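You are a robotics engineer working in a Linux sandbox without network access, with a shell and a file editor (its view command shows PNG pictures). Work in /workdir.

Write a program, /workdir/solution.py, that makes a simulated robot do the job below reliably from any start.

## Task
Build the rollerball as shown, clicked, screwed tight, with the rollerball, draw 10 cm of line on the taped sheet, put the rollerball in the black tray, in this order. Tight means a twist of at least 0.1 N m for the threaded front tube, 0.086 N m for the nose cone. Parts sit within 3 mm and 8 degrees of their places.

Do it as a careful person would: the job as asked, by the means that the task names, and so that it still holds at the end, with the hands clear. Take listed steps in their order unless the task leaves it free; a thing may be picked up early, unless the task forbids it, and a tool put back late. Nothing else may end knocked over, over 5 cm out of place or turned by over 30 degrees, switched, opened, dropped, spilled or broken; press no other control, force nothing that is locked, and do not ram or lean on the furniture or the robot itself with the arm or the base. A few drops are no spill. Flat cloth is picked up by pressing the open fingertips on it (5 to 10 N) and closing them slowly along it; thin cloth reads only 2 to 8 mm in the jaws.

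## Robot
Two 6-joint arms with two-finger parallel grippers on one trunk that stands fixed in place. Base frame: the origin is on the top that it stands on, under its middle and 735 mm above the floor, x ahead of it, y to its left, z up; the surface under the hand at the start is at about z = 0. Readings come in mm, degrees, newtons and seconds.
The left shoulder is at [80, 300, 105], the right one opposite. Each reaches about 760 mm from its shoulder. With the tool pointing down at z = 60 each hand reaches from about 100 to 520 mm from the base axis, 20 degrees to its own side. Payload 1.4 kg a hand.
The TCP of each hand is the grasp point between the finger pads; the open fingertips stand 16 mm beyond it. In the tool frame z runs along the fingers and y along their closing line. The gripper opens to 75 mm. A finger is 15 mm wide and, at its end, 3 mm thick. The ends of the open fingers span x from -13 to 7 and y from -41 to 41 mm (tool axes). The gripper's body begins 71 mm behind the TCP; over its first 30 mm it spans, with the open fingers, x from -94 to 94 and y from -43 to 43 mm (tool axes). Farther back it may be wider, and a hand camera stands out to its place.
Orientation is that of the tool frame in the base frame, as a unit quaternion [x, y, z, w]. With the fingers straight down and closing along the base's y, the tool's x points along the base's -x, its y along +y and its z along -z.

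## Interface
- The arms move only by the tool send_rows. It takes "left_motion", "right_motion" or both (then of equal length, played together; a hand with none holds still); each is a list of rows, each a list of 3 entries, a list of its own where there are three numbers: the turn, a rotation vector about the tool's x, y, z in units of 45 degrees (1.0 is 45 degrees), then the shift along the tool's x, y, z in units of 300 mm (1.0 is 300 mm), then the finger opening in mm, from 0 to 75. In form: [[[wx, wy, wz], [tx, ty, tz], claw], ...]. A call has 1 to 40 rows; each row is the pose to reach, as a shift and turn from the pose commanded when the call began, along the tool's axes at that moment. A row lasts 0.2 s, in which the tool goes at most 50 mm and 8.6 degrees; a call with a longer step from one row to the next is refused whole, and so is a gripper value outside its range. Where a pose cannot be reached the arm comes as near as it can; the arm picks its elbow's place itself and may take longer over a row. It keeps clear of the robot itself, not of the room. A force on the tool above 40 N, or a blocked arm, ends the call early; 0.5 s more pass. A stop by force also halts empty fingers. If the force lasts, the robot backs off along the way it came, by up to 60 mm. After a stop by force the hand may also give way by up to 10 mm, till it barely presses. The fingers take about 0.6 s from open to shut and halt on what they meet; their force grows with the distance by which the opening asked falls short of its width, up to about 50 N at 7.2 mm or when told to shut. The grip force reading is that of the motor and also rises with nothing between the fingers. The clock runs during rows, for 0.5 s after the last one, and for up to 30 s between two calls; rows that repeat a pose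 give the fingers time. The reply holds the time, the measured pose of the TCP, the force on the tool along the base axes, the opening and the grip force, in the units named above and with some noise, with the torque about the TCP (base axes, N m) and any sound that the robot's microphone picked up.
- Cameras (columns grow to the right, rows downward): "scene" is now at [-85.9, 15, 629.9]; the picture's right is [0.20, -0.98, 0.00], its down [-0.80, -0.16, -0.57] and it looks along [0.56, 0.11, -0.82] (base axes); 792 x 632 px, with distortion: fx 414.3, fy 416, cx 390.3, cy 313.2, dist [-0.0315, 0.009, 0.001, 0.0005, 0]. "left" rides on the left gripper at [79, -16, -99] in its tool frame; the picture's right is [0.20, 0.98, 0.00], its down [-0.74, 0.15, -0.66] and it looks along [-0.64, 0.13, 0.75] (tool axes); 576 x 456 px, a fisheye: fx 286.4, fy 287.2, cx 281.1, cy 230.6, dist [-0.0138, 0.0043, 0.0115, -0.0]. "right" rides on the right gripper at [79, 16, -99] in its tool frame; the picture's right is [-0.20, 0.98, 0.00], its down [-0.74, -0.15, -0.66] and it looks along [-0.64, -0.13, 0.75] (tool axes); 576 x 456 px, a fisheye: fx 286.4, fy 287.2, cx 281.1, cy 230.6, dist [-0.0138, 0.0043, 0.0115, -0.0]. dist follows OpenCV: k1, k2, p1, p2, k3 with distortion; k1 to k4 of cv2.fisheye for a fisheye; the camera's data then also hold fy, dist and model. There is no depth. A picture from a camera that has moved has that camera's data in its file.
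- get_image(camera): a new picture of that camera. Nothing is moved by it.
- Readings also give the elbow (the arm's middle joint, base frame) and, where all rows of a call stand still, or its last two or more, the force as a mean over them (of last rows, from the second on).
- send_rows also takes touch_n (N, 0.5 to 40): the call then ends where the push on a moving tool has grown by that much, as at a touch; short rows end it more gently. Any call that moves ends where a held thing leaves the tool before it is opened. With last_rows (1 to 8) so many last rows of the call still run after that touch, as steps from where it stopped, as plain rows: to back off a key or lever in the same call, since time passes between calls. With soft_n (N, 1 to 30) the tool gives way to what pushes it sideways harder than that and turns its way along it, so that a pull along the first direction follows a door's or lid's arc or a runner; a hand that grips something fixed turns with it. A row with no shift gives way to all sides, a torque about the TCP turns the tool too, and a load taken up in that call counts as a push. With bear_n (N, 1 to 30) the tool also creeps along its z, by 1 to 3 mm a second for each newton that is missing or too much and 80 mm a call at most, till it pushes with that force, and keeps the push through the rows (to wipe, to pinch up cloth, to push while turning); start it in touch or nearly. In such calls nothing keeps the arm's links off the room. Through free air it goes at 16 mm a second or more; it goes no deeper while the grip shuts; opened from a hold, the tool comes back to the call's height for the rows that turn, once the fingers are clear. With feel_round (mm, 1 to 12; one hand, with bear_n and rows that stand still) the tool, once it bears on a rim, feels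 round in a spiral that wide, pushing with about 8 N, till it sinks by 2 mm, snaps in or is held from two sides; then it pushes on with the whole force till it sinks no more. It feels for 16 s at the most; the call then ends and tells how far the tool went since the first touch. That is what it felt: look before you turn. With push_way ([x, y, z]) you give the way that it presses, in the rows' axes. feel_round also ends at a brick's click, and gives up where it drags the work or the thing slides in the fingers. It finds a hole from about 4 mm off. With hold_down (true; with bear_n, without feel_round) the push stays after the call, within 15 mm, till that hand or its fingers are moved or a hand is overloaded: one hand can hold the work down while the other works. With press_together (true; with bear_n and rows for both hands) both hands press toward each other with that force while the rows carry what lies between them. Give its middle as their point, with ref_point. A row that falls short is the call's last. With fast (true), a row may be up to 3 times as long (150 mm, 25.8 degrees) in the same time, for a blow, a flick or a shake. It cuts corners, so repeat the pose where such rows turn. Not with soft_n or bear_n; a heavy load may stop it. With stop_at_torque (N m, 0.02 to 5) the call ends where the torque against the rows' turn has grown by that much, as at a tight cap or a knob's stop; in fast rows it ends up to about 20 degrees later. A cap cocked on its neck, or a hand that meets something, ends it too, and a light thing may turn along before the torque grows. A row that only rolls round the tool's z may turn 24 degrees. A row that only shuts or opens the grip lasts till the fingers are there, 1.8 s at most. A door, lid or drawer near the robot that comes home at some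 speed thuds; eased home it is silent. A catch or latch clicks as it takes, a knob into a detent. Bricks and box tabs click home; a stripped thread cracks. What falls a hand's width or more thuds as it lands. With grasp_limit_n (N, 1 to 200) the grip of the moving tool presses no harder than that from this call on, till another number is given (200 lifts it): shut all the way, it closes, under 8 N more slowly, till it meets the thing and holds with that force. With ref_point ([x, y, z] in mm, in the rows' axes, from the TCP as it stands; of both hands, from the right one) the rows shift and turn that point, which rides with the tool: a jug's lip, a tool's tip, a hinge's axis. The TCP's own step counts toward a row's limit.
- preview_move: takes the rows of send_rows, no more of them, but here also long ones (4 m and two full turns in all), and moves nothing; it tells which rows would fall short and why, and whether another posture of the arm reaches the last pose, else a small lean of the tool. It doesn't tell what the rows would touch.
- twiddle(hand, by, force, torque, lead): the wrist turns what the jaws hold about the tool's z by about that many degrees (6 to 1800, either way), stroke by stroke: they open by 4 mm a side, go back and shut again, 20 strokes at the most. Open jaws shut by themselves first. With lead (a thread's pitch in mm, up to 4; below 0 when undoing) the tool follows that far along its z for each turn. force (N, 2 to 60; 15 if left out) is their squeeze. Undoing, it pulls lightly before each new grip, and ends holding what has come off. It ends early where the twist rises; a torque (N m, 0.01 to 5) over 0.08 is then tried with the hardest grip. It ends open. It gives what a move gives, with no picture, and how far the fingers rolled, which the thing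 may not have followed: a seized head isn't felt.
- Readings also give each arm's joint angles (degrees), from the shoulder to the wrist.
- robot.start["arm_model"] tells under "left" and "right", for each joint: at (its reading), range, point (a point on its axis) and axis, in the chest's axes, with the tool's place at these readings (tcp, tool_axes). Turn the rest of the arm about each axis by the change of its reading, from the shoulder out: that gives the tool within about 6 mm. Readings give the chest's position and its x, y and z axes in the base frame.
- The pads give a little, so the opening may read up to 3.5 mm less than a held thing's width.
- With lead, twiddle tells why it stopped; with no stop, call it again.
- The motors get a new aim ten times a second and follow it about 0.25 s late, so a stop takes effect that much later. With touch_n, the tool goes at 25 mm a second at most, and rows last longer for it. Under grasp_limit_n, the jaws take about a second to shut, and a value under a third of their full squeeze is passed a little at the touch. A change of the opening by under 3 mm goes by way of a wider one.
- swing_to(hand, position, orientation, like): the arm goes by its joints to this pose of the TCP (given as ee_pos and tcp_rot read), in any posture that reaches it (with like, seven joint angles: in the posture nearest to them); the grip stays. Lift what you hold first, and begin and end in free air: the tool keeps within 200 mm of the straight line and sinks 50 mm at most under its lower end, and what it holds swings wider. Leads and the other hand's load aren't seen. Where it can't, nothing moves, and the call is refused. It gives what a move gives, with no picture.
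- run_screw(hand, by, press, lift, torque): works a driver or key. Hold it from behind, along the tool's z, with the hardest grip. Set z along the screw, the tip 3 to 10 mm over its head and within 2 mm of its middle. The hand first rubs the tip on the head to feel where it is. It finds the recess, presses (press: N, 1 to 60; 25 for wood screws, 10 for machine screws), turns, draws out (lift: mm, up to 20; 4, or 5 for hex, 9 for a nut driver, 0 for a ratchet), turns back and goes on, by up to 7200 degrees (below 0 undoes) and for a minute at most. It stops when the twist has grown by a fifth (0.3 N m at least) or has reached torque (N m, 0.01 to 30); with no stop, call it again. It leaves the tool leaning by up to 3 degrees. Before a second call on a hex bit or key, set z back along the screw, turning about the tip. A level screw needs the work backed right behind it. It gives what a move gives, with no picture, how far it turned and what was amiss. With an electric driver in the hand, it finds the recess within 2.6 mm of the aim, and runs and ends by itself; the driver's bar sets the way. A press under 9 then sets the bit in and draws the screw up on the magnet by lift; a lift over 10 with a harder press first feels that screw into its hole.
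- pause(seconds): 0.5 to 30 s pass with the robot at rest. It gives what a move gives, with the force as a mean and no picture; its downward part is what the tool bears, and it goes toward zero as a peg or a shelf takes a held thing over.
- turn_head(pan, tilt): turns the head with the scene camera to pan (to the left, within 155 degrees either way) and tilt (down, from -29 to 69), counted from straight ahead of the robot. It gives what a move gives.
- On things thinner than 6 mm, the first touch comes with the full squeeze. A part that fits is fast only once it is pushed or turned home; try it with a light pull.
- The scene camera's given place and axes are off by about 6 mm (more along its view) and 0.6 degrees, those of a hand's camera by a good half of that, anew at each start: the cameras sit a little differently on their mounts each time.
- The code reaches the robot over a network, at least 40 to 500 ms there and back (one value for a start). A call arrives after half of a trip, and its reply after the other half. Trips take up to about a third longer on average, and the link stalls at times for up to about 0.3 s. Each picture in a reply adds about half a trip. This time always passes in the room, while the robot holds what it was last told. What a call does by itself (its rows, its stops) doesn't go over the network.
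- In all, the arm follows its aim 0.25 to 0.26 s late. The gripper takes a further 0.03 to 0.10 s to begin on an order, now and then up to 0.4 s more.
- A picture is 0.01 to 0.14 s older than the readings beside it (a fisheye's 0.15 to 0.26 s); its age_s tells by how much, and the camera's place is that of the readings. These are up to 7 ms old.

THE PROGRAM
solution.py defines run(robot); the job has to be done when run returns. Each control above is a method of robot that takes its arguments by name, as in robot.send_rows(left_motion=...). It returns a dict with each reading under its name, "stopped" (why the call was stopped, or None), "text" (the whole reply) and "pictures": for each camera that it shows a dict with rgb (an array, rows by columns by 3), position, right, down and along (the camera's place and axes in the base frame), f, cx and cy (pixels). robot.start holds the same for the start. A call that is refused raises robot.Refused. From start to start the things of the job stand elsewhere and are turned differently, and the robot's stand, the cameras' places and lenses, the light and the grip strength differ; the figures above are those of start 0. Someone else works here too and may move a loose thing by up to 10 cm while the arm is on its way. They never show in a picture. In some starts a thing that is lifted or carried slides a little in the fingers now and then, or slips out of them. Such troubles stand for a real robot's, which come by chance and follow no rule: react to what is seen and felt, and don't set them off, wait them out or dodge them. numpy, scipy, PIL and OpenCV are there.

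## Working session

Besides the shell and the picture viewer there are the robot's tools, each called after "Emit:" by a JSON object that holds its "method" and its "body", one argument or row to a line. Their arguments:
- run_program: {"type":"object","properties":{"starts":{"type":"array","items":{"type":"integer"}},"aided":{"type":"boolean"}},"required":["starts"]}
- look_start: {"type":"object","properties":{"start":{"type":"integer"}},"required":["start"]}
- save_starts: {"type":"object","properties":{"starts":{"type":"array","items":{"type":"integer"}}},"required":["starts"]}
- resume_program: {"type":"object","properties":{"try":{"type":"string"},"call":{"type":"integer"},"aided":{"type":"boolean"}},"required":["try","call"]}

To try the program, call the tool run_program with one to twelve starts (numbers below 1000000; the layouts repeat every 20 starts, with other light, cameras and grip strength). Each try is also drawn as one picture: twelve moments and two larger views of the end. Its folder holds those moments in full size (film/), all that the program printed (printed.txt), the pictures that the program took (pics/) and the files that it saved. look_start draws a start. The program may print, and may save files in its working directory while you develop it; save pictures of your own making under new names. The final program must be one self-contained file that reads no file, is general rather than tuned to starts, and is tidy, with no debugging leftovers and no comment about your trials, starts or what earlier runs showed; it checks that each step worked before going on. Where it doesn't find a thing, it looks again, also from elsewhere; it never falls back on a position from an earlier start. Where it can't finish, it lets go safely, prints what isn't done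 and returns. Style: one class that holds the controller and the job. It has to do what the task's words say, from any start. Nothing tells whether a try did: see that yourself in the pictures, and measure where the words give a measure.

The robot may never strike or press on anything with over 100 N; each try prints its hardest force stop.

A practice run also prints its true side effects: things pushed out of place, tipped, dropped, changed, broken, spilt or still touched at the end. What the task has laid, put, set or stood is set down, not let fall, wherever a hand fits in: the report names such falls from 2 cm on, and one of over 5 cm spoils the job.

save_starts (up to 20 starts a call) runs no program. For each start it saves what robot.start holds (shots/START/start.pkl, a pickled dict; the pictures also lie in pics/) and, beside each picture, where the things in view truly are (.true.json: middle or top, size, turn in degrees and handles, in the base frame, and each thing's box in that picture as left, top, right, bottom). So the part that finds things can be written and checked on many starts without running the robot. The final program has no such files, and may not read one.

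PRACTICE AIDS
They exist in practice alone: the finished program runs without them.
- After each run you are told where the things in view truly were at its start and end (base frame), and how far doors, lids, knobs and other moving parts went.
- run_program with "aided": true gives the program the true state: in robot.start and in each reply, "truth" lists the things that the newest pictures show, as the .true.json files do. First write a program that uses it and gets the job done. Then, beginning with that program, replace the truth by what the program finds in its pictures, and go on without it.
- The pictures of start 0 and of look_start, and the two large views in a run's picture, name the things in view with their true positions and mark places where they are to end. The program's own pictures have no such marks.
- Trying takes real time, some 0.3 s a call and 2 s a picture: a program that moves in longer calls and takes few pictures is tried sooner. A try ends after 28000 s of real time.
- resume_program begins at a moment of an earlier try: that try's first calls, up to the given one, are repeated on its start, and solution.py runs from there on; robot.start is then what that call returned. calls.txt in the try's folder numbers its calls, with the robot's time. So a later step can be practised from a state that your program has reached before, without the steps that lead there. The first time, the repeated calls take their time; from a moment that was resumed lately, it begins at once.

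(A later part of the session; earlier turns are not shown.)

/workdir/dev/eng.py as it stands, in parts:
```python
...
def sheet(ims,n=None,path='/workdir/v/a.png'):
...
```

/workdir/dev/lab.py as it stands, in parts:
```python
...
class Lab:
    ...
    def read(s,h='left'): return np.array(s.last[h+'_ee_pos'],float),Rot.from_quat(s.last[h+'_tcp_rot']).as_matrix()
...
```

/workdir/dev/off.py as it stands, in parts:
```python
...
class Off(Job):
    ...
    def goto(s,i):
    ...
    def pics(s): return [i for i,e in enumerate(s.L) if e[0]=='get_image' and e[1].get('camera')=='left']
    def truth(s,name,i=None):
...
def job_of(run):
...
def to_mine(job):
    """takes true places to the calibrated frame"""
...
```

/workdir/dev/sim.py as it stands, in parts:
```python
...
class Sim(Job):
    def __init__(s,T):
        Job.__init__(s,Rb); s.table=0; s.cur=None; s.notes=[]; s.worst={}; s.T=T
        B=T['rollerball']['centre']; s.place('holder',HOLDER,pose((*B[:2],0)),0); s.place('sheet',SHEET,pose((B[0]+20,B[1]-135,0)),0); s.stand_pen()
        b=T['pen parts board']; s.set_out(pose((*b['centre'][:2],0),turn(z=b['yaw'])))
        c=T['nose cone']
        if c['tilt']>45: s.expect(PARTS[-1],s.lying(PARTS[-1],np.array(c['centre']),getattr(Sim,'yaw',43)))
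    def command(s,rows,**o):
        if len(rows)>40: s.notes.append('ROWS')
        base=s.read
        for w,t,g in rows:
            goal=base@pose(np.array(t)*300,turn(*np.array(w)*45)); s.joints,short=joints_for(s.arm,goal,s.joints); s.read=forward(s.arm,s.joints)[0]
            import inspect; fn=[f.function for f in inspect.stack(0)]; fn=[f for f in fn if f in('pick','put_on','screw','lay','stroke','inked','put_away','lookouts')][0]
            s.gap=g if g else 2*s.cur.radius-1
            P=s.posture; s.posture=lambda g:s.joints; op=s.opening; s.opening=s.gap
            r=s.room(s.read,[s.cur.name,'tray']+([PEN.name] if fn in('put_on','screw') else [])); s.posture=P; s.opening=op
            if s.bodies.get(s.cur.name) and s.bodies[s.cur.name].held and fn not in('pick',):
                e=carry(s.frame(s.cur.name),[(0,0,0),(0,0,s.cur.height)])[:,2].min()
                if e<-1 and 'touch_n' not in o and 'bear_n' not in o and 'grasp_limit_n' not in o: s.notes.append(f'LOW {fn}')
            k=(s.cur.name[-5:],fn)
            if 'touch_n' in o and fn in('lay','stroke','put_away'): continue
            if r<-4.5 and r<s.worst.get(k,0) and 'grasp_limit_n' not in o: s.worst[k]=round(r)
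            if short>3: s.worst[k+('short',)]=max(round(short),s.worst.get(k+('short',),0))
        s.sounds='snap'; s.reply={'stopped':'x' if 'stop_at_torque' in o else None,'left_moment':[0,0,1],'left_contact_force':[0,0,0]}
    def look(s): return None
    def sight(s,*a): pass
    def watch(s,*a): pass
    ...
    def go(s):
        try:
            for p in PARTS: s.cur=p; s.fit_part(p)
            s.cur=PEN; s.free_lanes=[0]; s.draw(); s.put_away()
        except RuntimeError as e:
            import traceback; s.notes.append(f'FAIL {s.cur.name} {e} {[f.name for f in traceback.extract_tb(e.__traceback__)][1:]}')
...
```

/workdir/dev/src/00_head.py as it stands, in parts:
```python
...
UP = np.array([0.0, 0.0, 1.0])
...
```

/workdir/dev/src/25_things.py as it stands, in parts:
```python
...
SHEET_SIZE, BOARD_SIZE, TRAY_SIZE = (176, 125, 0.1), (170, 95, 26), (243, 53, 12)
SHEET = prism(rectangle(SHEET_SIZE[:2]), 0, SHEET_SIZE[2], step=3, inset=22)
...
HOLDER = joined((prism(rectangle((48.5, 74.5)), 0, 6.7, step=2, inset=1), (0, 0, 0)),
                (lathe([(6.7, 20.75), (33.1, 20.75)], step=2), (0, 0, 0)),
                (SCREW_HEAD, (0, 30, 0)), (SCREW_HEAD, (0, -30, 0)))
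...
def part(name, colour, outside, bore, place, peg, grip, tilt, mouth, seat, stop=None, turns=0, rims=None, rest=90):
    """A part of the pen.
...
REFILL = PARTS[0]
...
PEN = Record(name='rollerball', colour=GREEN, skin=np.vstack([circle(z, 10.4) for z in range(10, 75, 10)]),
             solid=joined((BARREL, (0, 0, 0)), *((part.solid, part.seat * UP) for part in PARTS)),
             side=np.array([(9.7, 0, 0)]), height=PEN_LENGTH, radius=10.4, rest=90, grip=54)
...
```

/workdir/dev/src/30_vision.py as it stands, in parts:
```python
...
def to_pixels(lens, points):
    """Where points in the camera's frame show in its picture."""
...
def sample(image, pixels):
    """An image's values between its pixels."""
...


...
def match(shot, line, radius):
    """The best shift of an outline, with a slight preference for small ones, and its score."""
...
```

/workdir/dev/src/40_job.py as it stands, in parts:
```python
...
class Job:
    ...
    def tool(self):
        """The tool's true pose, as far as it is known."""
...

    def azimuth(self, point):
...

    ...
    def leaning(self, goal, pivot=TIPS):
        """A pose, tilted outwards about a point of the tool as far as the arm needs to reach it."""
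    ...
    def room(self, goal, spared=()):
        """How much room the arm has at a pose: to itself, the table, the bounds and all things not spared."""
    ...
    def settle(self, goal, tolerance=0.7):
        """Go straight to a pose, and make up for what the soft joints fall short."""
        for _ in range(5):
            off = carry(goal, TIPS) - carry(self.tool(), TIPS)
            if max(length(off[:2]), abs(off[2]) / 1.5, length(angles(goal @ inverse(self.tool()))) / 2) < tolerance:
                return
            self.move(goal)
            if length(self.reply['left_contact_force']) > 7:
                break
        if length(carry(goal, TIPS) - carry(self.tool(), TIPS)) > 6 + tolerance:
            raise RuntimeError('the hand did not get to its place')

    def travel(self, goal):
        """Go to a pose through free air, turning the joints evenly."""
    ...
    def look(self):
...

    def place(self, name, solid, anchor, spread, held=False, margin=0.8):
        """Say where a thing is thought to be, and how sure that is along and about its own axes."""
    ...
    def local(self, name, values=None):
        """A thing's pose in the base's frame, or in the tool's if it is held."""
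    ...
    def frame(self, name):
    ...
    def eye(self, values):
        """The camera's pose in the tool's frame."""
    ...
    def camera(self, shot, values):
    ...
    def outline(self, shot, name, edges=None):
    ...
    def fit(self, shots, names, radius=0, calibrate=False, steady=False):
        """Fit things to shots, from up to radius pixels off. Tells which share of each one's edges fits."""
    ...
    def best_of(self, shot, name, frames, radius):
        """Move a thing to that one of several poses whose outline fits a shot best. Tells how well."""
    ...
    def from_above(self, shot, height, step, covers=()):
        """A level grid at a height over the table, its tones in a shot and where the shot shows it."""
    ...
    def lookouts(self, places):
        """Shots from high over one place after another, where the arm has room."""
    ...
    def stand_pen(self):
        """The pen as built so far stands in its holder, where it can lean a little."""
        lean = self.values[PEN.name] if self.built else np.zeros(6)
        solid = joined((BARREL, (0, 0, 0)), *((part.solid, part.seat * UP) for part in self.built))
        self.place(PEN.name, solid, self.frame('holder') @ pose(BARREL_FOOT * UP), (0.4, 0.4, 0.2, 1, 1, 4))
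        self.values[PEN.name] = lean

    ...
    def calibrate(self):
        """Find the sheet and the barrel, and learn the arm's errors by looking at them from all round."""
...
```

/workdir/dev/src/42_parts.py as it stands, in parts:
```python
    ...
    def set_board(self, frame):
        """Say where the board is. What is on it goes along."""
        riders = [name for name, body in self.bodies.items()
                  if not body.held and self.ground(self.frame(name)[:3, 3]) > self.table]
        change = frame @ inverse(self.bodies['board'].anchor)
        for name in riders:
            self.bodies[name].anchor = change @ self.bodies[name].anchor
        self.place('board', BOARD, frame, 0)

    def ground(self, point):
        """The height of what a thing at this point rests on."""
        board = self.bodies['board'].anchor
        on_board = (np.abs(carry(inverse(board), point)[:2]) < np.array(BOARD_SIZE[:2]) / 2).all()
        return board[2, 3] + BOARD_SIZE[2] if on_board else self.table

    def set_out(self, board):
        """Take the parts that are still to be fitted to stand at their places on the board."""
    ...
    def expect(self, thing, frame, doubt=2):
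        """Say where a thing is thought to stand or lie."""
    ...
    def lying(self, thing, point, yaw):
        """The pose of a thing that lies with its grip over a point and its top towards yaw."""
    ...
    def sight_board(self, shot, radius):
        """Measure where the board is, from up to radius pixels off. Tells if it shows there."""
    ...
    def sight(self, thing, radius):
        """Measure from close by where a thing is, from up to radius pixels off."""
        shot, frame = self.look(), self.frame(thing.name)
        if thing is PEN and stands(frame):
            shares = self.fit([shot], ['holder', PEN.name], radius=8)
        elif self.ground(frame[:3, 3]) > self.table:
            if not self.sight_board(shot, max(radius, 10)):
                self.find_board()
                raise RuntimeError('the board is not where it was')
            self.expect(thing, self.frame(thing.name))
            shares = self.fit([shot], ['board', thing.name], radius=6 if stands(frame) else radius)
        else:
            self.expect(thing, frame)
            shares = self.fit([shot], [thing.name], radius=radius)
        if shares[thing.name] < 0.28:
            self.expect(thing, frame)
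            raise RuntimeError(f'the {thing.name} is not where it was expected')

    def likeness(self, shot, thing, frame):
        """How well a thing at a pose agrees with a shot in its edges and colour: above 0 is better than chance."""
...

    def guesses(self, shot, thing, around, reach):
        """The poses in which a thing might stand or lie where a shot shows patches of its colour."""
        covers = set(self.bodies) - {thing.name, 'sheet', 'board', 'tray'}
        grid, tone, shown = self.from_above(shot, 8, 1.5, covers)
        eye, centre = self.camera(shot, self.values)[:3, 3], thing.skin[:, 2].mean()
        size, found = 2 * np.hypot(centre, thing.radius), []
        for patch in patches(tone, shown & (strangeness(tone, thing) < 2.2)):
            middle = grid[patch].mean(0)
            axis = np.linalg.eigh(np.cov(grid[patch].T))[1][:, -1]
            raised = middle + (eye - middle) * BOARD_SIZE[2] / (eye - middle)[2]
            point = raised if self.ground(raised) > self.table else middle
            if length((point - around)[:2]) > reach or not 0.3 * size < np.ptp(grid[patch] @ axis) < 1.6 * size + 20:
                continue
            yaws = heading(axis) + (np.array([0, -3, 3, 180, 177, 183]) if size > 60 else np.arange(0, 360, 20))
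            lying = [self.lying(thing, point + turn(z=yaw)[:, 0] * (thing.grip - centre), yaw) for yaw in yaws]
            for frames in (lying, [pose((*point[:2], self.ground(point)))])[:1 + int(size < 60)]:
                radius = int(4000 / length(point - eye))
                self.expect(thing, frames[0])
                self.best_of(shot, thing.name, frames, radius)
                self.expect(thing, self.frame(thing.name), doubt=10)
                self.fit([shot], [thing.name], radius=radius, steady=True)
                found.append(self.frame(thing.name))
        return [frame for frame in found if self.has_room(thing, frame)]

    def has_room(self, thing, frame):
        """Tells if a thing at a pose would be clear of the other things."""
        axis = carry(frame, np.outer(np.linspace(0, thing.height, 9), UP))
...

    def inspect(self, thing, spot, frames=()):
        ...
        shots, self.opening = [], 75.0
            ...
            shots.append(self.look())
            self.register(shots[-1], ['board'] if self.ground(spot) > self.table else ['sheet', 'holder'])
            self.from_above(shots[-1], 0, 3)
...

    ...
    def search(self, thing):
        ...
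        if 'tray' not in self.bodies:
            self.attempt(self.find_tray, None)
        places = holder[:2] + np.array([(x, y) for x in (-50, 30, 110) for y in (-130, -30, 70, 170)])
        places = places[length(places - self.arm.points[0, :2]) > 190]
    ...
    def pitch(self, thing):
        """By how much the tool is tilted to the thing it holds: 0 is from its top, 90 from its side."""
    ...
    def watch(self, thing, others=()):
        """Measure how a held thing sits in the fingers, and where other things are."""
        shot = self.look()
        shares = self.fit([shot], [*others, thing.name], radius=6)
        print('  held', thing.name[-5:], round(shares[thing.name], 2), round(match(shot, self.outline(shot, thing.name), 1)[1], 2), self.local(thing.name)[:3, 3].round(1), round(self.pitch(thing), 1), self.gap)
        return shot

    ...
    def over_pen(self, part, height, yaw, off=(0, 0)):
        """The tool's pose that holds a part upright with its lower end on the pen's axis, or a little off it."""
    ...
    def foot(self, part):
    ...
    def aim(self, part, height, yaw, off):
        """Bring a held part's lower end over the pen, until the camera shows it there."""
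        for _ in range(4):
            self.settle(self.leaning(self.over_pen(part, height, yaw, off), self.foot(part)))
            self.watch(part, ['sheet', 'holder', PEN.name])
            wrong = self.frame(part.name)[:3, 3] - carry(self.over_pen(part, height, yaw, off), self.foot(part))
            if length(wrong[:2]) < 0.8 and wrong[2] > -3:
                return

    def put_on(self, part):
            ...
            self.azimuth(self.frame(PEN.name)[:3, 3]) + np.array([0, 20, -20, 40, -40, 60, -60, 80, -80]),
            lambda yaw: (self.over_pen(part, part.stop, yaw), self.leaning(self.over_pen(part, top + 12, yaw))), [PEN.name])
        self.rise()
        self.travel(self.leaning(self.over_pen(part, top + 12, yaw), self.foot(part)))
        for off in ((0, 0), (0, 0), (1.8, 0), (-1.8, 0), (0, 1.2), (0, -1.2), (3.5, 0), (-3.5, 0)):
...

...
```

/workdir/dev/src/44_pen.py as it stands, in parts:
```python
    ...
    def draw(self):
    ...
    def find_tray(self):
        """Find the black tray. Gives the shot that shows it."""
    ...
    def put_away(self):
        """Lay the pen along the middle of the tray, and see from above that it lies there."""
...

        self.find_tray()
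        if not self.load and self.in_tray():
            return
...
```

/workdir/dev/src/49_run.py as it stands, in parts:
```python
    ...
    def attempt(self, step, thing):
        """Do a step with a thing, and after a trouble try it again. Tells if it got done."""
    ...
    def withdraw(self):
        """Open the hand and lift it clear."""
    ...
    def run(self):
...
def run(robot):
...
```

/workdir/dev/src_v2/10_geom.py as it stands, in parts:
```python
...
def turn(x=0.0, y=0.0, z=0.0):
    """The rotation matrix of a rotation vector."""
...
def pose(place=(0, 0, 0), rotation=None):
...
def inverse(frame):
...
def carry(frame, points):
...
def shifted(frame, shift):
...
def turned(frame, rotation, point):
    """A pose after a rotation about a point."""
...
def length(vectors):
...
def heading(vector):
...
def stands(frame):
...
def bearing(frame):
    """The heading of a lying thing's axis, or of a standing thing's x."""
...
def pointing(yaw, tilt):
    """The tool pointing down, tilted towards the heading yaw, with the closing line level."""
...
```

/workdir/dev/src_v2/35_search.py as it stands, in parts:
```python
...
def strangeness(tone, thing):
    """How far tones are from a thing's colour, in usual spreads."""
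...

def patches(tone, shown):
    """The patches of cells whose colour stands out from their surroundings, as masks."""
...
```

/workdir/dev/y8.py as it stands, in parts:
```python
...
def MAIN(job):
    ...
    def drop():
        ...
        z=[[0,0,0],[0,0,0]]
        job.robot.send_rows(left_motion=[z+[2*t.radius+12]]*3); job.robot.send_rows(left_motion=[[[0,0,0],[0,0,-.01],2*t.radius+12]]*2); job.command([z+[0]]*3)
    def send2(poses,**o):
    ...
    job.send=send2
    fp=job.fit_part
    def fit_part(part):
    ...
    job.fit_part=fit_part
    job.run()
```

```bash
cd /workdir/dev; cp -r src src_v3; python3 - <<'E'
import re
p='src/42_parts.py'; s=open(p).read()
def rep(a,b):
    global s
    assert s.count(a)==1,(a,s.count(a)); s=s.replace(a,b)
rep('''        """Measure how a held thing sits in the fingers, and where other things are."""
        shot = self.look()
        shares = self.fit([shot], [*others, thing.name], radius=6)
''','''        """Measure how a held thing sits in the fingers, where it may have slid or swung, and where others are."""
        shot, held = self.look(), self.local(thing.name)
        score = match(shot, self.outline(shot, thing.name), 6)[1]
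        if score < 0.45:
            pivot, down = carry(held, thing.grip * UP), -self.tool()[2, :3] * [1, 0, 1]
            frames = [shifted(turned(held, turn(y=swing), pivot), slide * down)
                      for swing in range(-36, 37, 4) for slide in range(-3, 13, 3)]
            best = self.best_of(shot, thing.name, frames, 6)
            print('NOTE slide?', thing.name, round(score, 2), round(best, 2), held[:3, 3].round(), self.local(thing.name)[:3, 3].round(), round(self.pitch(thing)))
            if best < score + 0.08:
                self.bodies[thing.name].anchor = held
        shares = self.fit([shot], [*others, thing.name], radius=6)
''')
rep('''        for _ in range(4):
            self.settle(self.leaning(self.over_pen(part, height, yaw, off), self.foot(part)))
            self.watch(part, ['sheet', 'holder', PEN.name])
            wrong = self.frame(part.name)[:3, 3] - carry(self.over_pen(part, height, yaw, off), self.foot(part))
            if length(wrong[:2]) < 0.8 and wrong[2] > -3:
                return
''','''        for _ in range(5):
            self.watch(part, ['sheet', 'holder', PEN.name])
            goal = self.over_pen(part, height, yaw, off)
            wrong = self.frame(part.name)[:3, 3] - carry(goal, self.foot(part))
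            if length(wrong[:2]) < 0.8 and abs(wrong[2]) < 3:
                return
            self.settle(self.leaning(goal, self.foot(part)))
''')
rep('''        self.travel(self.leaning(self.over_pen(part, top + 12, yaw), self.foot(part)))''','''        self.travel(self.leaning(self.over_pen(part, top + 16, yaw), self.foot(part)))''')
rep('''self.leaning(self.over_pen(part, top + 12, yaw))), [PEN.name])''','''self.leaning(self.over_pen(part, top + 16, yaw))), [PEN.name])''')
rep('''            self.attempt(self.find_tray, None)
''','''            self.find_tray()
''')
open(p,'w').write(s)
p='src/40_job.py'; s=open(p).read()
rep("(0.4, 0.4, 0.2, 1, 1, 4))","(0.4, 0.4, 0.2, 0.4, 0.4, 4))")
open(p,'w').write(s)
E
sed -n 1,40p t10.py; echo ----; cat t11.py; echo ---; cat t9.py
```

```text
from off import *
import off,time
for s,thing,key,nb in eval(sys.argv[1]):
    job=job_of(f'029_start{s}'); P=job.pics(); job.i=P[9]; job.find_board(); M=to_mine(job); t0=time.time()
    for p in PARTS[:nb]: del job.bodies[p.name]
    job.built=PARTS[:nb]; job.stand_pen(); job.i=P[-1]; t=job.truth(key); c=carry(M,t['centre']); print(s,key,c,t['tilt'],t['yaw'])
    for i in P[-5:]:
        shot=job.goto(i); job.fit([shot],['sheet','holder'],radius=14); R=[]
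        for f in list(job.guesses(shot,thing)):
            job.dbg=None; l=job.likeness(shot,thing,f); R.append((round(l,2),round(length(carry(f,thing.height/2*UP)-c)),'S' if stands(f) else round(bearing(f)),job.dbg))
        R.sort(key=lambda r:-r[0]); print('  ',len(R),*[r for r in R if r[1]<15][:2],'X',*[r for r in R if r[1]>=15][:2])
----
from off import *
ims=[]
for s,nb in ((113,6),(116,6)):
    thing=PARTS[6]; job=job_of(f'029_start{s}'); P=job.pics(); job.i=P[9]; job.find_board(); M=to_mine(job)
    for p in PARTS[:nb]: del job.bodies[p.name]
    job.built=PARTS[:nb]; job.stand_pen(); job.i=P[-1]; t=job.truth('cone'); c=carry(M,t['centre'])
    row=[];row2=[]
    for i in P[-6:-1]:
        shot=job.goto(i); job.fit([shot],['sheet','holder'],radius=14)
        f=pose((*c[:2],job.ground(c))) if s==116 else job.lying(thing,c+turn(z=-130)[:,0]*-8,-130)
        job.expect(thing,f,10); job.fit([shot],[thing.name],radius=14,steady=True); o=job.outline(shot,thing.name).pixels
        if not len(o): continue
        w=26 if i!=P[-6] else 52; k=6 if w==26 else 3
        row.append(draw(shot,[],o.mean(0),w,k)); row2.append(draw(shot,[(o,(0,0,255))],o.mean(0),w,k))
    while len(row)<5: row.append(row[0]*0); row2.append(row[0]*0)
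    ims+=row+row2
sheet(ims,5)
---
from off import *
import time
ims=[]
TR=prism(rectangle((243,float(sys.argv[1]))),0,float(sys.argv[2]),step=3,inset=12)
for run in (101,102,104,107,110):
    job=job_of(f'029_start{run}'); job.bodies.pop('rollerball')
    P=[i for i in job.pics() if i>330 and job.L[i][2]['pictures']['left']['position'][2]<250]
    i=[i for i in P if job.L[i-1][2].get('left_finger_gap',99)<20][-1]
    shot=job.goto(i); t=job.truth('tray'); M=to_mine(job); c=carry(M,t.get('top',t.get('centre')))[:2]; t=dict(yaw=t['yaw']+heading(M[:3,0])); job.place(PEN.name,PEN.solid,pose(PADS,turn(y=300))@pose(-54*UP),(1,.3,2,1,4,0),held=True,margin=2)
    job.fit([shot],[PEN.name],radius=8)
    def err(f): 
        e=turn(z=-t['yaw'])@np.r_[f[:2,3]-c,0]; return f"{e[0]:4.0f}{e[1]:5.1f}{(heading(f[:3,0])-t['yaw']+90)%180-90:5.1f} |"
    out=[]; t0=time.time()
    for d in ((0,0,0),(8,-9,2),(-8,9,-2),(0,35,0),(0,-35,0),(50,0,0),(-50,0,0)):
        f=pose((*c,job.table),turn(z=t['yaw']))@pose((d[0],d[1],0),turn(z=d[2]))
        job.place('tray',TR,f,(4,2,.3,.1,.1,1))
        sc=job.best_of(shot,'tray',[f@pose((0,y,0),turn(z=a)) for y in range(-16,17,2) for a in (-3,0,3)],3)
        sh=job.fit([shot],['tray'],radius=3,steady=True)['tray']; out+=[f'{sc:.2f} {sh:.2f}',err(job.frame('tray'))]
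        if d==(8,-9,2): ims.append(draw(shot,[(job.outline(shot,'tray').pixels,(0,0,255))],c=(290,110),w=(260,220),k=2))
    print(run,*out,round(time.time()-t0))
sheet(ims,3)
```

```bash
cd /workdir/dev; python3 - <<'E'
p='sim.py'; s=open(p).read()
def rep(a,b):
    global s
    assert s.count(a)==1,(a,s.count(a)); s=s.replace(a,b)
rep("""        for w,t,g in rows:
            goal=base@pose(np.array(t)*300,turn(*np.array(w)*45)); s.joints""","""        for st in rows:
            g=s.opening; goal=base@st; s.joints""")
rep("'put_away','lookouts')][0]","'put_away','lookouts','calibrate','inspect','set_down','withdraw')][0]")
rep("""    def look(s): return None
""","""    def look(s): return Record(name=0)
    def register(s,*a): pass
    def spot_sheet(s,shot): s.place('sheet',SHEET,s.S,0); return True
    def spot_holder(s,shot): s.place('holder',HOLDER,s.H,0); return True
    def in_tray(s): return not s.load
""")
rep("""        b=T['pen parts board']; s.set_out""","""        s.S,s.H=s.frame('sheet'),s.frame('holder'); s.cur=Record(name='calib',radius=5); s.calibrate()
        n=len(list(s.lookouts(s.H[:2,3]+np.array([(30, 170), (100, 170), (-40, 170), (60, 60), (-60, 60)])))); s.notes.append(f'boardlooks{n}')
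        s.notes.append('traylooks%d'%sum(s.room(s.leaning(pose((x,y,196),pointing(min(s.azimuth((x,y)),20),8))),s.bodies)>0 for x,y in s.H[:2,3]+np.array([(120, 0), (120, -110), (110, 80), (50, -60), (50, 80)])))
        b=T['pen parts board']; s.notes.append('overboard%d'%len(list(s.lookouts([b['centre'][:2]])))); s.set_out""")
rep("s.cur=PEN; s.free_lanes=[0]; s.draw(); s.put_away()","s.cur=PEN; s.free_lanes=[0]; s.draw(); s.put_away(); s.withdraw()")
open(p,'w').write(s)
p='y8.py'; s=open(p).read()
rep("job.command([z+[0]]*3)","job.command([np.eye(4)]*3)")
i=s.index("    fp=job.fit_part"); s=s[:i]+"    job.run()\n"
open(p,'w').write(s)
E
(time python3 sim.py "range(0,20,2)" > /tmp/s0.txt 2>&1) 2>&1 | grep real & python3 sim.py "range(1,20,2)" > /tmp/s1.txt 2>&1; wait; cat /tmp/s0.txt /tmp/s1.txt | sort -n | cut -c1-600
```

```text
real	0m1.131s
                                                                                     ~~~~~~~~~~~^^
                                                                                     ~~~~~~~~~~~^^
    j=Sim(truth(n)); j.go(); print(n,*dict.fromkeys(j.notes),j.worst,flush=True)
    j=Sim(truth(n)); j.go(); print(n,*dict.fromkeys(j.notes),j.worst,flush=True)
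    r=s.room(s.read,[s.cur.name,'tray']+([PEN.name] if fn in('put_on','screw') else [])); s.posture=P; s.opening=op
    r=s.room(s.read,[s.cur.name,'tray']+([PEN.name] if fn in('put_on','screw') else [])); s.posture=P; s.opening=op
    s.S,s.H=s.frame('sheet'),s.frame('holder'); s.cur=Record(name='calib',radius=5); s.calibrate()
    s.S,s.H=s.frame('sheet'),s.frame('holder'); s.cur=Record(name='calib',radius=5); s.calibrate()
  File "/workdir/dev/sim.py", line 11, in __init__
  File "/workdir/dev/sim.py", line 11, in __init__
  File "/workdir/dev/sim.py", line 25, in command
  File "/workdir/dev/sim.py", line 25, in command
  File "/workdir/dev/sim.py", line 62, in <module>
  File "/workdir/dev/sim.py", line 62, in <module>
  File "<string>", line 611, in to_bounds
  File "<string>", line 611, in to_bounds
  File "<string>", line 626, in room
  File "<string>", line 626, in room
  File "<string>", line 665, in send
  File "<string>", line 665, in send
  File "<string>", line 676, in move
  File "<string>", line 676, in move
  File "<string>", line 715, in rise
  File "<string>", line 715, in rise
  File "<string>", line 761, in frame
  File "<string>", line 761, in frame
  File "<string>", line 856, in lookouts
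  File "<string>", line 856, in lookouts
  File "<string>", line 901, in <genexpr>
  File "<string>", line 901, in <genexpr>
  File "<string>", line 901, in calibrate
  File "<string>", line 901, in calibrate
KeyError: 'holder'
KeyError: 'holder'
Traceback (most recent call last):
Traceback (most recent call last):
```

```bash
cd /workdir/dev; python3 - <<'E'
p='sim.py'; s=open(p).read()
s=s.replace("            P=s.posture; s.posture=lambda g:s.joints;","            if 'holder' not in s.bodies: continue\n            P=s.posture; s.posture=lambda g:s.joints;")
open(p,'w').write(s)
E
(time python3 sim.py "range(0,20,2)" > /tmp/s0.txt 2>&1) 2>&1 | grep real & python3 sim.py "range(1,20,2)" > /tmp/s1.txt 2>&1; wait; cat /tmp/s0.txt /tmp/s1.txt | cut -c1-600 | head -40
```

```text
real	1m21.502s
0 boardlooks5 traylooks5 overboard1 ight.pick#4t13 band.pick#1t10 {}
2 boardlooks5 traylooks5 overboard1 fill.pick#9t22 ight.pick#4t13 band.pick#19t5 cone.pick#3t12 {}
4 boardlooks5 traylooks5 overboard1 fill.pick#63t40 band.pick#3t10 tube.pick#2t12 {}
6 alib.calibrate#1 boardlooks5 traylooks5 overboard1 band.pick#3t10 {}
8 alib.calibrate#2 boardlooks4 traylooks5 overboard1 fill.pick#9t22 band.pick#15t5 {('rball', 'pick'): -9}
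10 boardlooks5 traylooks5 overboard1 ight.pick#1t13 {}
12 alib.calibrate#2 boardlooks4 traylooks5 overboard1 fill.pick#55t40 fill.put_on#4 band.pick#15t5 {('rball', 'pick'): -9}
14 boardlooks5 traylooks5 overboard1 fill.pick#4t15 {}
16 alib.calibrate#1 boardlooks5 traylooks5 overboard1 {}
18 boardlooks5 traylooks5 overboard1 fill.pick#13t22 tube.pick#2t12 {}
1 boardlooks5 traylooks5 overboard1 fill.pick#55t40 band.pick#34t0 {}
3 boardlooks5 traylooks5 overboard1 ight.pick#2t13 {}
5 boardlooks5 traylooks5 overboard1 ight.pick#2t13 ring.pick#1t10 cone.pick#4t12 {}
7 alib.calibrate#2 boardlooks4 traylooks5 overboard1 fill.pick#31t30 fill.put_on#2 band.pick#34t0r-5 {(' band', 'pick'): -5, (' band', 'put_on'): -5, ('rball', 'pick'): -9}
9 boardlooks5 traylooks5 overboard1 band.pick#3t10 tube.pick#2t12 ring.pick#5t10 cone.pick#4t12 {}
11 boardlooks5 traylooks5 overboard1 fill.pick#13t22 band.pick#1t10 tube.pick#1t12 ring.pick#5t10 cone.pick#4t12 {}
13 alib.calibrate#2 boardlooks4 traylooks5 overboard1 fill.pick#55t40 fill.put_on#4 band.pick#15t5 cone.pick#3t0 cone.put_on#4 {('rball', 'pick'): -9}
15 boardlooks5 traylooks5 overboard1 band.pick#30t0 {}
17 boardlooks5 traylooks5 overboard1 {}
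19 boardlooks5 traylooks5 overboard1 ball.stroke#1t112 {}
```

```bash
cd /workdir/dev; grep -v "^  fit\|held" ../runs/031_start218/out.txt | cut -c1-220 | head -30; cat > t14.py <<'E'
from off import *
import time
Off.fly=Off.settle=Off.move=Off.travel
job=job_of('031_start218'); P=job.pics(); job.i=P[9]
job.set_out(pose((*carry(to_mine(job),job.truth('board',P[11])['centre'])[:2],0),turn(z=job.truth('board',P[11])['yaw'])))
print(P)
for i in P[12:36]:
    t=job.truth('refill',i); print(i,t['centre'],t['tilt'],job.L[i][2]['pictures']['left']['position'])
E
python3 t14.py
```

```text
NOTE plan {'ink refill': 'mid', 'white ring': 'mid', 'red band': 'lift'}
  inspect efill [280. 209.  39.] S -0.18 [array([0.15, 0.32, 1.21, 0.69]), array([0.11, 0.22, 1.01, 0.69])]
  NEG ink refill False
NOTE drop ink refill mid [330. 334. 110.]
Trouble: the ink refill slipped from the fingers.
NOTE recover ink refill c 43 fit 19 
  votes [(array([297., 358.,  26.]), np.float64(0.43)), (array([359., 418.,   4.]), np.float64(0.21)), (array([554., 204.,   4.]), np.float64(0.08)), (array([562., 364.,   4.]), np.float64(0.04))]
  inspect efill [247. 421.  26.] -58 0.04 [array([0.42, 0.21, 1.  , 1.  ]), array([0.33, 0.25, 1.08, 1.  ])]
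  inspect efill [333. 441.  26.] -111 -0.3 [array([0.17, 0.29, 1.06, 1.  ]), array([0.13, 0.3 , 1.59, 1.  ])]
  votes [(array([352., 418.,   4.]), np.float64(0.21)), (array([321., 319.,  26.]), np.float64(0.13)), (array([262., 456.,  26.]), np.float64(0.06)), (array([400., 371.,  26.]), np.float64(0.01))]
  inspect efill [302. 402.   4.] 8 -0.05 [array([0.07, 0.18, 0.68, 0.37]), array([0.19, 0.27, 0.79, 0.13])]
  inspect efill [413. 392.  26.] 172 -0.2 [array([0.12, 0.26, 0.3 , 0.86]), array([0.13, 0.23, 0.93, 0.96])]
  votes [(array([268., 271.,   4.]), np.float64(0.4)), (array([381., 330.,   6.]), np.float64(0.22)), (array([321., 319.,  26.]), np.float64(0.13)), (array([551., 193.,   4.]), np.float64(0.08))]
  votes [(array([282., 363.,  26.]), np.float64(0.23)), (array([553., 343.,   4.]), np.float64(0.21)), (array([554., 204.,   4.]), np.float64(0.08)), (array([399., 382.,  26.]), np.float64(0.04))]
  inspect efill [253. 408.  26.] -58 -0.07 [array([0.3 , 0.24, 1.2 , 1.  ]), array([0.34, 0.31, 1.1 , 1.  ])]
  votes [(array([381., 330.,   6.]), np.float64(0.22)), (array([551., 318.,   3.]), np.float64(0.15)), (array([554., 204.,   4.]), np.float64(0.08)), (array([399., 382.,  26.]), np.float64(0.04))]
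  inspect efill [425. 299.  26.] 110 -0.16 [array([0.12, 0.2 , 0.18, 1.  ]), array([0.16, 0.2 , 0.27, 1.  ])]
  inspect efill [410. 317.  26.] 109 -0.2 [array([0.12, 0.21, 0.74, 1.  ]), array([0.12, 0.21, 1.16, 1.  ])]
  inspect efill [283. 299.  26.] 18 -0.24 [array([0.13, 0.23, 1.18, 1.  ]), array([0.12, 0.25, 1.15, 1.  ])]
  votes [(array([552., 354.,   4.]), np.float64(0.21)), (array([321., 319.,  26.]), np.float64(0.13)), (array([551., 193.,   4.]), np.float64(0.08)), (array([562., 364.,   4.]), np.float64(0.04))]
  inspect efill [663. 308.   4.] 162 -0.38 [array([0.31, 0.32, 2.85, 1.  ]), array([0.14, 0.26, 1.94, 1.  ])]
Trouble: the ink refill was not found.
NOTE recover ink refill c 112 fit 113 
  votes [(array([288., 299.,   4.]), np.float64(0.19)), (array([364., 427.,   4.]), np.float64(0.09)), (array([389., 369.,  26.]), np.float64(0.05)), (array([338., 474.,  26.]), np.float64(0.0))]
  inspect efill [323. 293.   4.] 115 -0.16 [array([0.19, 0.22, 0.74, 1.  ]), array([0.18, 0.26, 0.91, 0.98])]
  inspect efill [373. 274.   4.] 137 -0.19 [array([0.09, 0.25, 1.16, 0.92]), array([0.19, 0.25, 0.88, 0.76])]
  votes [(array([557., 233.,   3.]), np.float64(0.12)), (array([401., 370.,  26.]), np.float64(0.06)), (array([400., 365.,  26.]), np.float64(0.05)), (array([371., 145.,   4.]), np.float64(0.0))]
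  votes [(array([299., 344.,  26.]), np.float64(0.41)), (array([404., 371.,  26.]), np.float64(0.13)), (array([364., 427.,   4.]), np.float64(0.13)), (array([321., 319.,  26.]), np.float64(0.11))]
  inspect efill [247. 419.  26.] -56 -0.02 [array([0.39, 0.21, 1.35, 1.  ]), array([0.34, 0.29, 1.15, 1.  ])]
  inspect efill [298. 445.  26.] -84 -0.3 [array([0.13, 0.28, 1.26, 1.  ]), array([0.15, 0.31, 1.54, 0.95])]
[3, 5, 7, 9, 12, 14, 16, 19, 21, 23, 25, 27, 29, 32, 34, 46, 48, 50, 52, 56, 60, 64, 68, 71, 73, 75, 77, 80, 84, 88, 92, 95, 97, 100, 104, 108, 112, 116, 118, 120, 122, 125, 129, 133, 137, 140, 142, 144, 146, 149, 153, 157, 161, 166, 168, 170, 172, 175, 179, 184, 187, 197, 199, 201, 203, 206, 210]
29 [302.0, 468.0, 68.0] 0 [176.8 192.4 303.3]
32 [302.0, 468.0, 68.0] 0 [204.3 412.2 221.6]
34 [302.0, 468.0, 68.0] 0 [201.3 410.9 161.4]
46 [264.0, 281.0, 3.0] 90 [216.6 336.  283. ]
48 [264.0, 281.0, 3.0] 90 [207.5 274.1 282.4]
50 [264.0, 281.0, 3.0] 90 [288.  340.9 279.2]
52 [264.0, 281.0, 3.0] 90 [283.9 271.  281.3]
56 [264.0, 281.0, 3.0] 90 [211.3 375.3 190. ]
60 [264.0, 281.0, 3.0] 90 [247.6 286.1 191. ]
64 [264.0, 281.0, 3.0] 90 [268.2 418.3 169.2]
68 [264.0, 281.0, 3.0] 90 [312.2 341.  167. ]
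71 [264.0, 281.0, 3.0] 90 [211.7 210.  285.8]
73 [264.0, 281.0, 3.0] 90 [286.7 201.9 280.6]
75 [264.0, 281.0, 3.0] 90 [138.9 226.  282.8]
77 [264.0, 281.0, 3.0] 90 [220.1 138.3 284. ]
80 [264.0, 281.0, 3.0] 90 [209.7 333.3 168.1]
84 [264.0, 281.0, 3.0] 90 [209.3 207.1 168.5]
88 [264.0, 281.0, 3.0] 90 [197.7 373.4 189.7]
92 [264.0, 281.0, 3.0] 90 [236.2 289.8 188.4]
95 [264.0, 281.0, 3.0] 90 [288.  126.1 273.9]
97 [264.0, 281.0, 3.0] 90 [159.  151.1 283.3]
100 [264.0, 281.0, 3.0] 90 [300.4 358.  172. ]
104 [264.0, 281.0, 3.0] 90 [322.7 267.9 170.8]
108 [264.0, 281.0, 3.0] 90 [451.5 379.  162. ]
```

```bash
cd /workdir/dev; cat > t14.py <<'E'
from off import *
import time
Off.fly=Off.settle=Off.move=Off.travel
job=job_of('031_start218'); P=job.pics(); job.i=P[9]; M=to_mine(job)
job.set_out(pose((*carry(to_mine(job),job.truth('board',P[11])['centre'])[:2],job.table),turn(z=job.truth('board',P[11])['yaw'])))
print(job.sight_board(job.goto(P[10]),20))
thing=REFILL; c=carry(M,job.truth('refill',50)['centre']); ims=[]
for i in (46,48,50,52,71,73,80,84,92):
    t0=time.time(); shot=job.goto(i); job.register(shot); R=[]; ls=[]
    for f in job.guesses(shot,thing,job.arm.points[0],500):
        job.dbg=None; l=job.likeness(shot,thing,f); R.append((round(float(l),2),round(length(carry(f,thing.height/2*UP)-c)),'S' if stands(f) else round(bearing(f)),job.dbg)); ls.append((job.outline(shot,thing.name).pixels,(0,0,255) if l<0.1 else (255,0,255)))
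    R.sort(key=lambda r:-r[0]); print(i,round(time.time()-t0,1),len(R),*[r for r in R if r[1]<15][:2],'X',*[r for r in R if r[1]>=15][:2])
    ims.append(draw(shot,ls,c=(288,228),w=(288,228),k=1))
sheet(ims,3)
E
python3 t14.py
```

```text
True
46 1.5 5 X (0.32, 85, -58, array([0.66, 0.21, 1.16, 1.  ])) (-0.02, 165, 64, array([0.27, 0.23, 0.71, 0.4 ]))
48 1.6 7 X (0.0, 161, 59, None) (-0.07, 154, -70, array([0.22, 0.19, 0.42, 1.  ]))
50 0.9 2 X (-0.14, 145, 109, array([0.18, 0.22, 1.  , 1.  ])) (-0.16, 206, -46, array([0.15, 0.21, 0.54, 1.  ]))
52 1.2 6 X (0.18, 64, -57, array([0.43, 0.14, 0.67, 1.  ])) (0.0, 161, 77, None)
71 1.8 8 (0.26, 12, 54, array([0.56, 0.2 , 0.25, 0.99])) X (0.0, 166, 68, None) (-0.04, 156, -72, array([0.24, 0.18, 0.26, 1.  ]))
73 1.1 7 X (0.17, 256, 100, array([0.6 , 0.27, 1.37, 1.  ])) (0.13, 284, -93, array([0.5 , 0.27, 0.4 , 1.  ]))
80 1.5 8 (-0.11, 3, -133, array([0.32, 0.31, 1.15, 1.  ])) X (0.16, 159, -99, array([0.69, 0.19, 2.06, 0.66])) (0.03, 114, -60, array([0.37, 0.16, 1.55, 0.95]))
84 1.8 9 X (0.21, 246, 101, array([0.66, 0.35, 0.79, 1.  ])) (0.17, 294, 84, array([0.74, 0.37, 0.33, 0.65]))
92 1.3 7 X (0.29, 271, -91, array([0.66, 0.27, 0.39, 1.  ])) (0.02, 196, -77, array([0.29, 0.17, 0.61, 1.  ]))
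```

View /workdir/v/a.png

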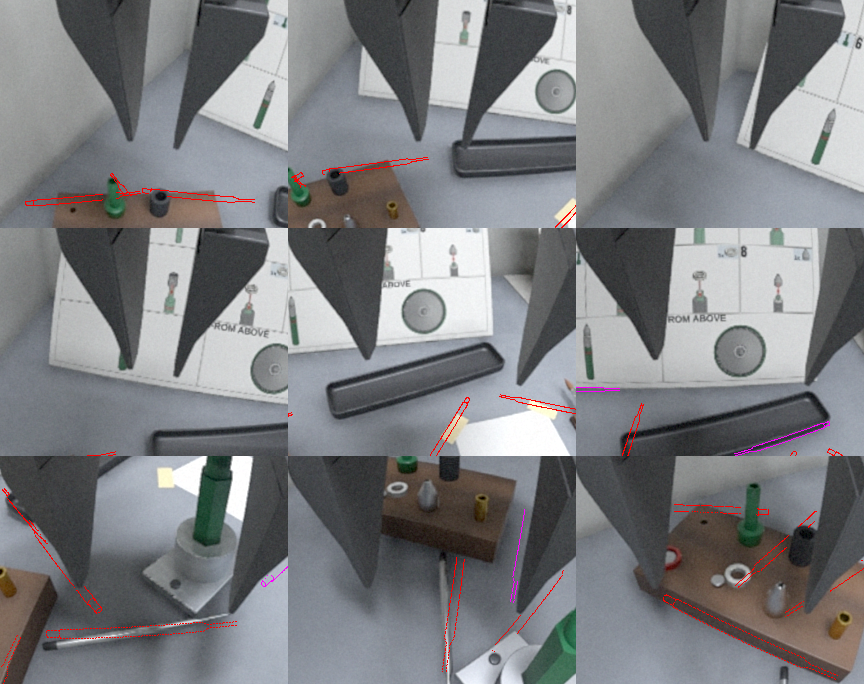

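```bash
cd /workdir/dev; grep -n "def draw" -A12 eng.py; cat > t15.py <<'E'
from off import *
import time
Off.fly=Off.settle=Off.move=Off.travel
job=job_of('031_start218'); P=job.pics(); job.i=P[9]; M=to_mine(job)
job.set_out(pose((*carry(to_mine(job),job.truth('board',P[11])['centre'])[:2],job.table),turn(z=job.truth('board',P[11])['yaw'])))
print(job.sight_board(job.goto(P[10]),20))
thing=REFILL; c=carry(M,job.truth('refill',50)['centre']); ims=[]
for i in (46,48,52,73,80,84):
    shot=job.goto(i); job.register(shot)
    covers = set(job.bodies) - {thing.name, 'sheet', 'board', 'tray'}
    grid, tone, shown = job.from_above(shot, 8, 1.5, covers)
    px=to_pixels(shot.lens,carry(inverse(job.camera(shot,job.values)),grid)); im=(sample(shot.image,px)[...,::-1]*shown[...,None]).astype(np.uint8); im2=im.copy()
    for p in patches(tone, shown & (strangeness(tone, thing) < 2.2)): im2[p]=np.random.randint(0,255,3)
    k=np.unravel_index(length(grid[...,:2]-c[:2]).argmin(),shown.shape); sl=np.s_[k[0]-70:k[0]+70,k[1]-70:k[1]+70]
    ims+=[cv2.resize(x[sl][::-1,::-1],None,fx=2,fy=2,interpolation=0) for x in (im,im2)]
sheet(ims,4)
E
python3 t15.py
```

```text
12:def draw(shot,sets,c=None,w=None,k=3,gam=0.7):
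13-    im=(255*(shot.image[...,::-1]/255)**gam).astype(np.uint8); H,W=im.shape[:2]
14-    if c is None: x,y,w,h=0,0,W,H
15-    else:
16-        w,h=(2*w,2*w) if np.isscalar(w) else w; x,y=np.clip(np.int32(c)-[w//2,h//2],0,[W-w,H-h])
17-    im=cv2.resize(im[y:y+h,x:x+w],None,fx=k,fy=k,interpolation=cv2.INTER_CUBIC)
18-    for P,col in sets:
19-        for u in P: cv2.circle(im,np.int32(((u-[x,y]+.5)*k-.5).round()),1 if k>2 else 0,col,-1)
20-    return np.ascontiguousarray(im[::-1,::-1])
21-def sheet(ims,n=None,path='/workdir/v/a.png'):
22-    n=n or max(1,1800//ims[0].shape[1]); ims=list(ims)
23-    while len(ims)%n and len(ims)>n: ims.append(ims[0]*0)
24-    cv2.imwrite(path,np.vstack([np.hstack(ims[i:i+n]) for i in range(0,len(ims),n)]))
True
```

View /workdir/v/a.png

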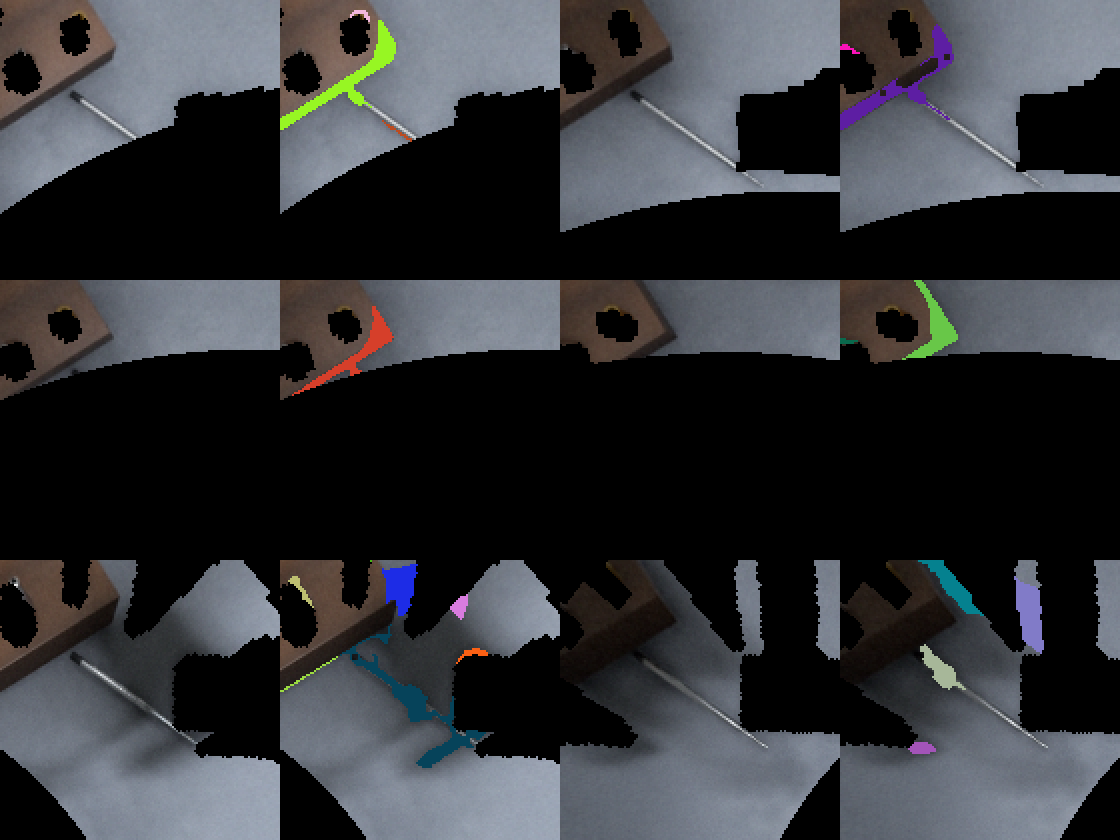

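```bash
cd /workdir/dev; python3 - <<'E'
def rep(a,b):
    global s
    assert s.count(a)==1,(a,s.count(a)); s=s.replace(a,b)
p='src/35_search.py'; s=open(p).read()
i=s.index("def patches(")
s=s[:i]+'''def patches(tone, shown, thing):
    """The masks of patches of a thing's colour that stand out from their surroundings, and of thin bright streaks."""
    planes = np.clip(128 + np.dstack([60 * tone.light, 80 * tone.warm, 160 * tone.green]), 0, 255).astype(np.uint8)
    planes[~shown] = np.median(planes[shown], 0)
    if thing is REFILL:
        odd = cv2.morphologyEx(planes[..., 0], cv2.MORPH_TOPHAT, np.ones((5, 5))) > 12
    else:
        odd = length(cv2.GaussianBlur(planes.astype(np.float32), (0, 0), 0.8) - cv2.medianBlur(planes, 41)) > 13
        odd &= strangeness(tone, thing) < 2.2
    odd = cv2.morphologyEx((odd & shown).astype(np.uint8), cv2.MORPH_CLOSE, np.ones((3, 3)))
    count, labels, stats, _ = cv2.connectedComponentsWithStats(odd)
    return [labels == k for k in range(1, count) if stats[k, 4] > 18]


'''
open(p,'w').write(s)
p='src/42_parts.py'; s=open(p).read()
i=s.index("    def guesses("); j=s.index("    def has_room(")
s=s[:i]+'''    def hints(self, shot, thing):
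        """The cells of each patch on the board or on the table that might be a thing."""
        for ground in (BOARD_SIZE[2], 0):
            covers = set(self.bodies) - {thing.name, 'sheet', 'board' if ground else None}
            grid, tone, shown = self.from_above(shot, ground + min(thing.radius, 6), 1.5, covers)
            shown &= self.on_board(grid) == bool(ground)
            if shown.any():
                yield from (grid[patch] for patch in patches(tone, shown, thing))

    def guesses(self, shot, thing, around, reach):
        """The poses, within reach of a point, in which a shot may show a thing standing or lying."""
        eye, centre = self.camera(shot, self.values)[:3, 3], thing.skin[:, 2].mean()
        size, found = 2 * np.hypot(centre, thing.radius), []
        for cells in self.hints(shot, thing):
            point, axis = cells.mean(0), np.linalg.eigh(np.cov(cells.T))[1][:, -1]
            extent = np.ptp(cells @ axis)
            if length((point - around)[:2]) > reach or not 0.3 * size < extent < 1.6 * size + 20:
                continue
            if size > 60:
                kinds = [[self.lying(thing, point + turn(z=yaw)[:, 0] * (thing.grip - centre + along), yaw)
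                          for yaw in heading(axis) + np.array([0, -3, 3, 180, 177, 183])
                          for along in np.linspace(-0.5, 0.5, 5) * (thing.height - extent)]]
            else:
                kinds = [[self.lying(thing, point + turn(z=yaw)[:, 0] * (thing.grip - centre), yaw)
                          for yaw in range(0, 360, 20)], [pose((*point[:2], self.ground(point)))]]
            for frames in kinds:
                radius = int(4000 / length(point - eye))
                self.expect(thing, frames[0])
                self.best_of(shot, thing.name, frames, radius)
                self.expect(thing, self.frame(thing.name), doubt=10)
                self.fit([shot], [thing.name], radius=radius, steady=True)
                found.append(self.frame(thing.name))
        return [frame for frame in found if self.has_room(thing, frame)]

'''+s[j:]
rep('''    def ground(self, point):
        """The height of what a thing at this point rests on."""
        board = self.bodies['board'].anchor
        on_board = (np.abs(carry(inverse(board), point)[:2]) < np.array(BOARD_SIZE[:2]) / 2).all()
        return board[2, 3] + BOARD_SIZE[2] if on_board else self.table
''','''    def on_board(self, points):
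        return (np.abs(carry(inverse(self.bodies['board'].anchor), points)[..., :2]) < np.array(BOARD_SIZE[:2]) / 2).all(-1)

    def ground(self, point):
        """The height of what a thing at this point rests on."""
        return self.bodies['board'].anchor[2, 3] + BOARD_SIZE[2] if self.on_board(point) else self.table
''')
s=s.replace("self.ground(self.frame(name)[:3, 3]) > self.table]","self.on_board(self.frame(name)[:3, 3])]").replace("elif self.ground(frame[:3, 3]) > self.table:","elif self.on_board(frame[:3, 3]):").replace("if self.ground(spot) > self.table else","if self.on_board(spot) else")
open(p,'w').write(s)
E
sed -i 's/c=(288,228),w=(288,228),k=1/k=1/' t14.py; python3 t14.py
```

```text
True
46 2.0 4 (0.18, 14, 52, array([0.7 , 0.21, 0.54, 0.46])) X (0.15, 224, 100, array([0.67, 0.23, 2.29, 1.  ])) (0.13, 229, 100, array([0.67, 0.24, 2.34, 1.  ]))
48 3.0 5 X (0.19, 32, -125, array([0.58, 0.27, 0.28, 0.92])) (0.17, 169, 100, array([0.68, 0.28, 1.85, 1.  ]))
50 1.2 1 X (0.19, 173, -81, array([0.58, 0.26, 1.19, 1.  ]))
52 1.6 2 X (0.28, 182, 99, array([0.65, 0.27, 1.02, 1.  ])) (0.2, 219, 100, array([0.68, 0.24, 1.93, 1.  ]))
71 2.3 4 X (0.23, 28, -126, array([0.59, 0.25, 0.4 , 0.96])) (0.09, 173, 100, array([0.66, 0.27, 2.32, 1.  ]))
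73 2.2 5 X (0.17, 218, 99, array([0.62, 0.26, 1.59, 1.  ])) (0.08, 331, 1, array([0.69, 0.48, 0.77, 0.72]))
80 2.2 2 X (0.24, 26, -124, array([0.62, 0.28, 1.  , 0.98])) (-0.09, 160, 122, array([0.37, 0.26, 1.77, 0.87]))
84 2.9 3 (0.13, 7, -126, array([0.47, 0.24, 0.2 , 1.  ])) X (0.17, 233, 98, array([0.62, 0.35, 0.87, 1.  ])) (0.04, 178, 96, array([0.47, 0.33, 0.32, 1.  ]))
92 2.5 4 X (0.24, 15, 52, array([0.64, 0.21, 0.36, 0.72])) (0.06, 218, 91, array([0.65, 0.25, 2.43, 0.72]))
```

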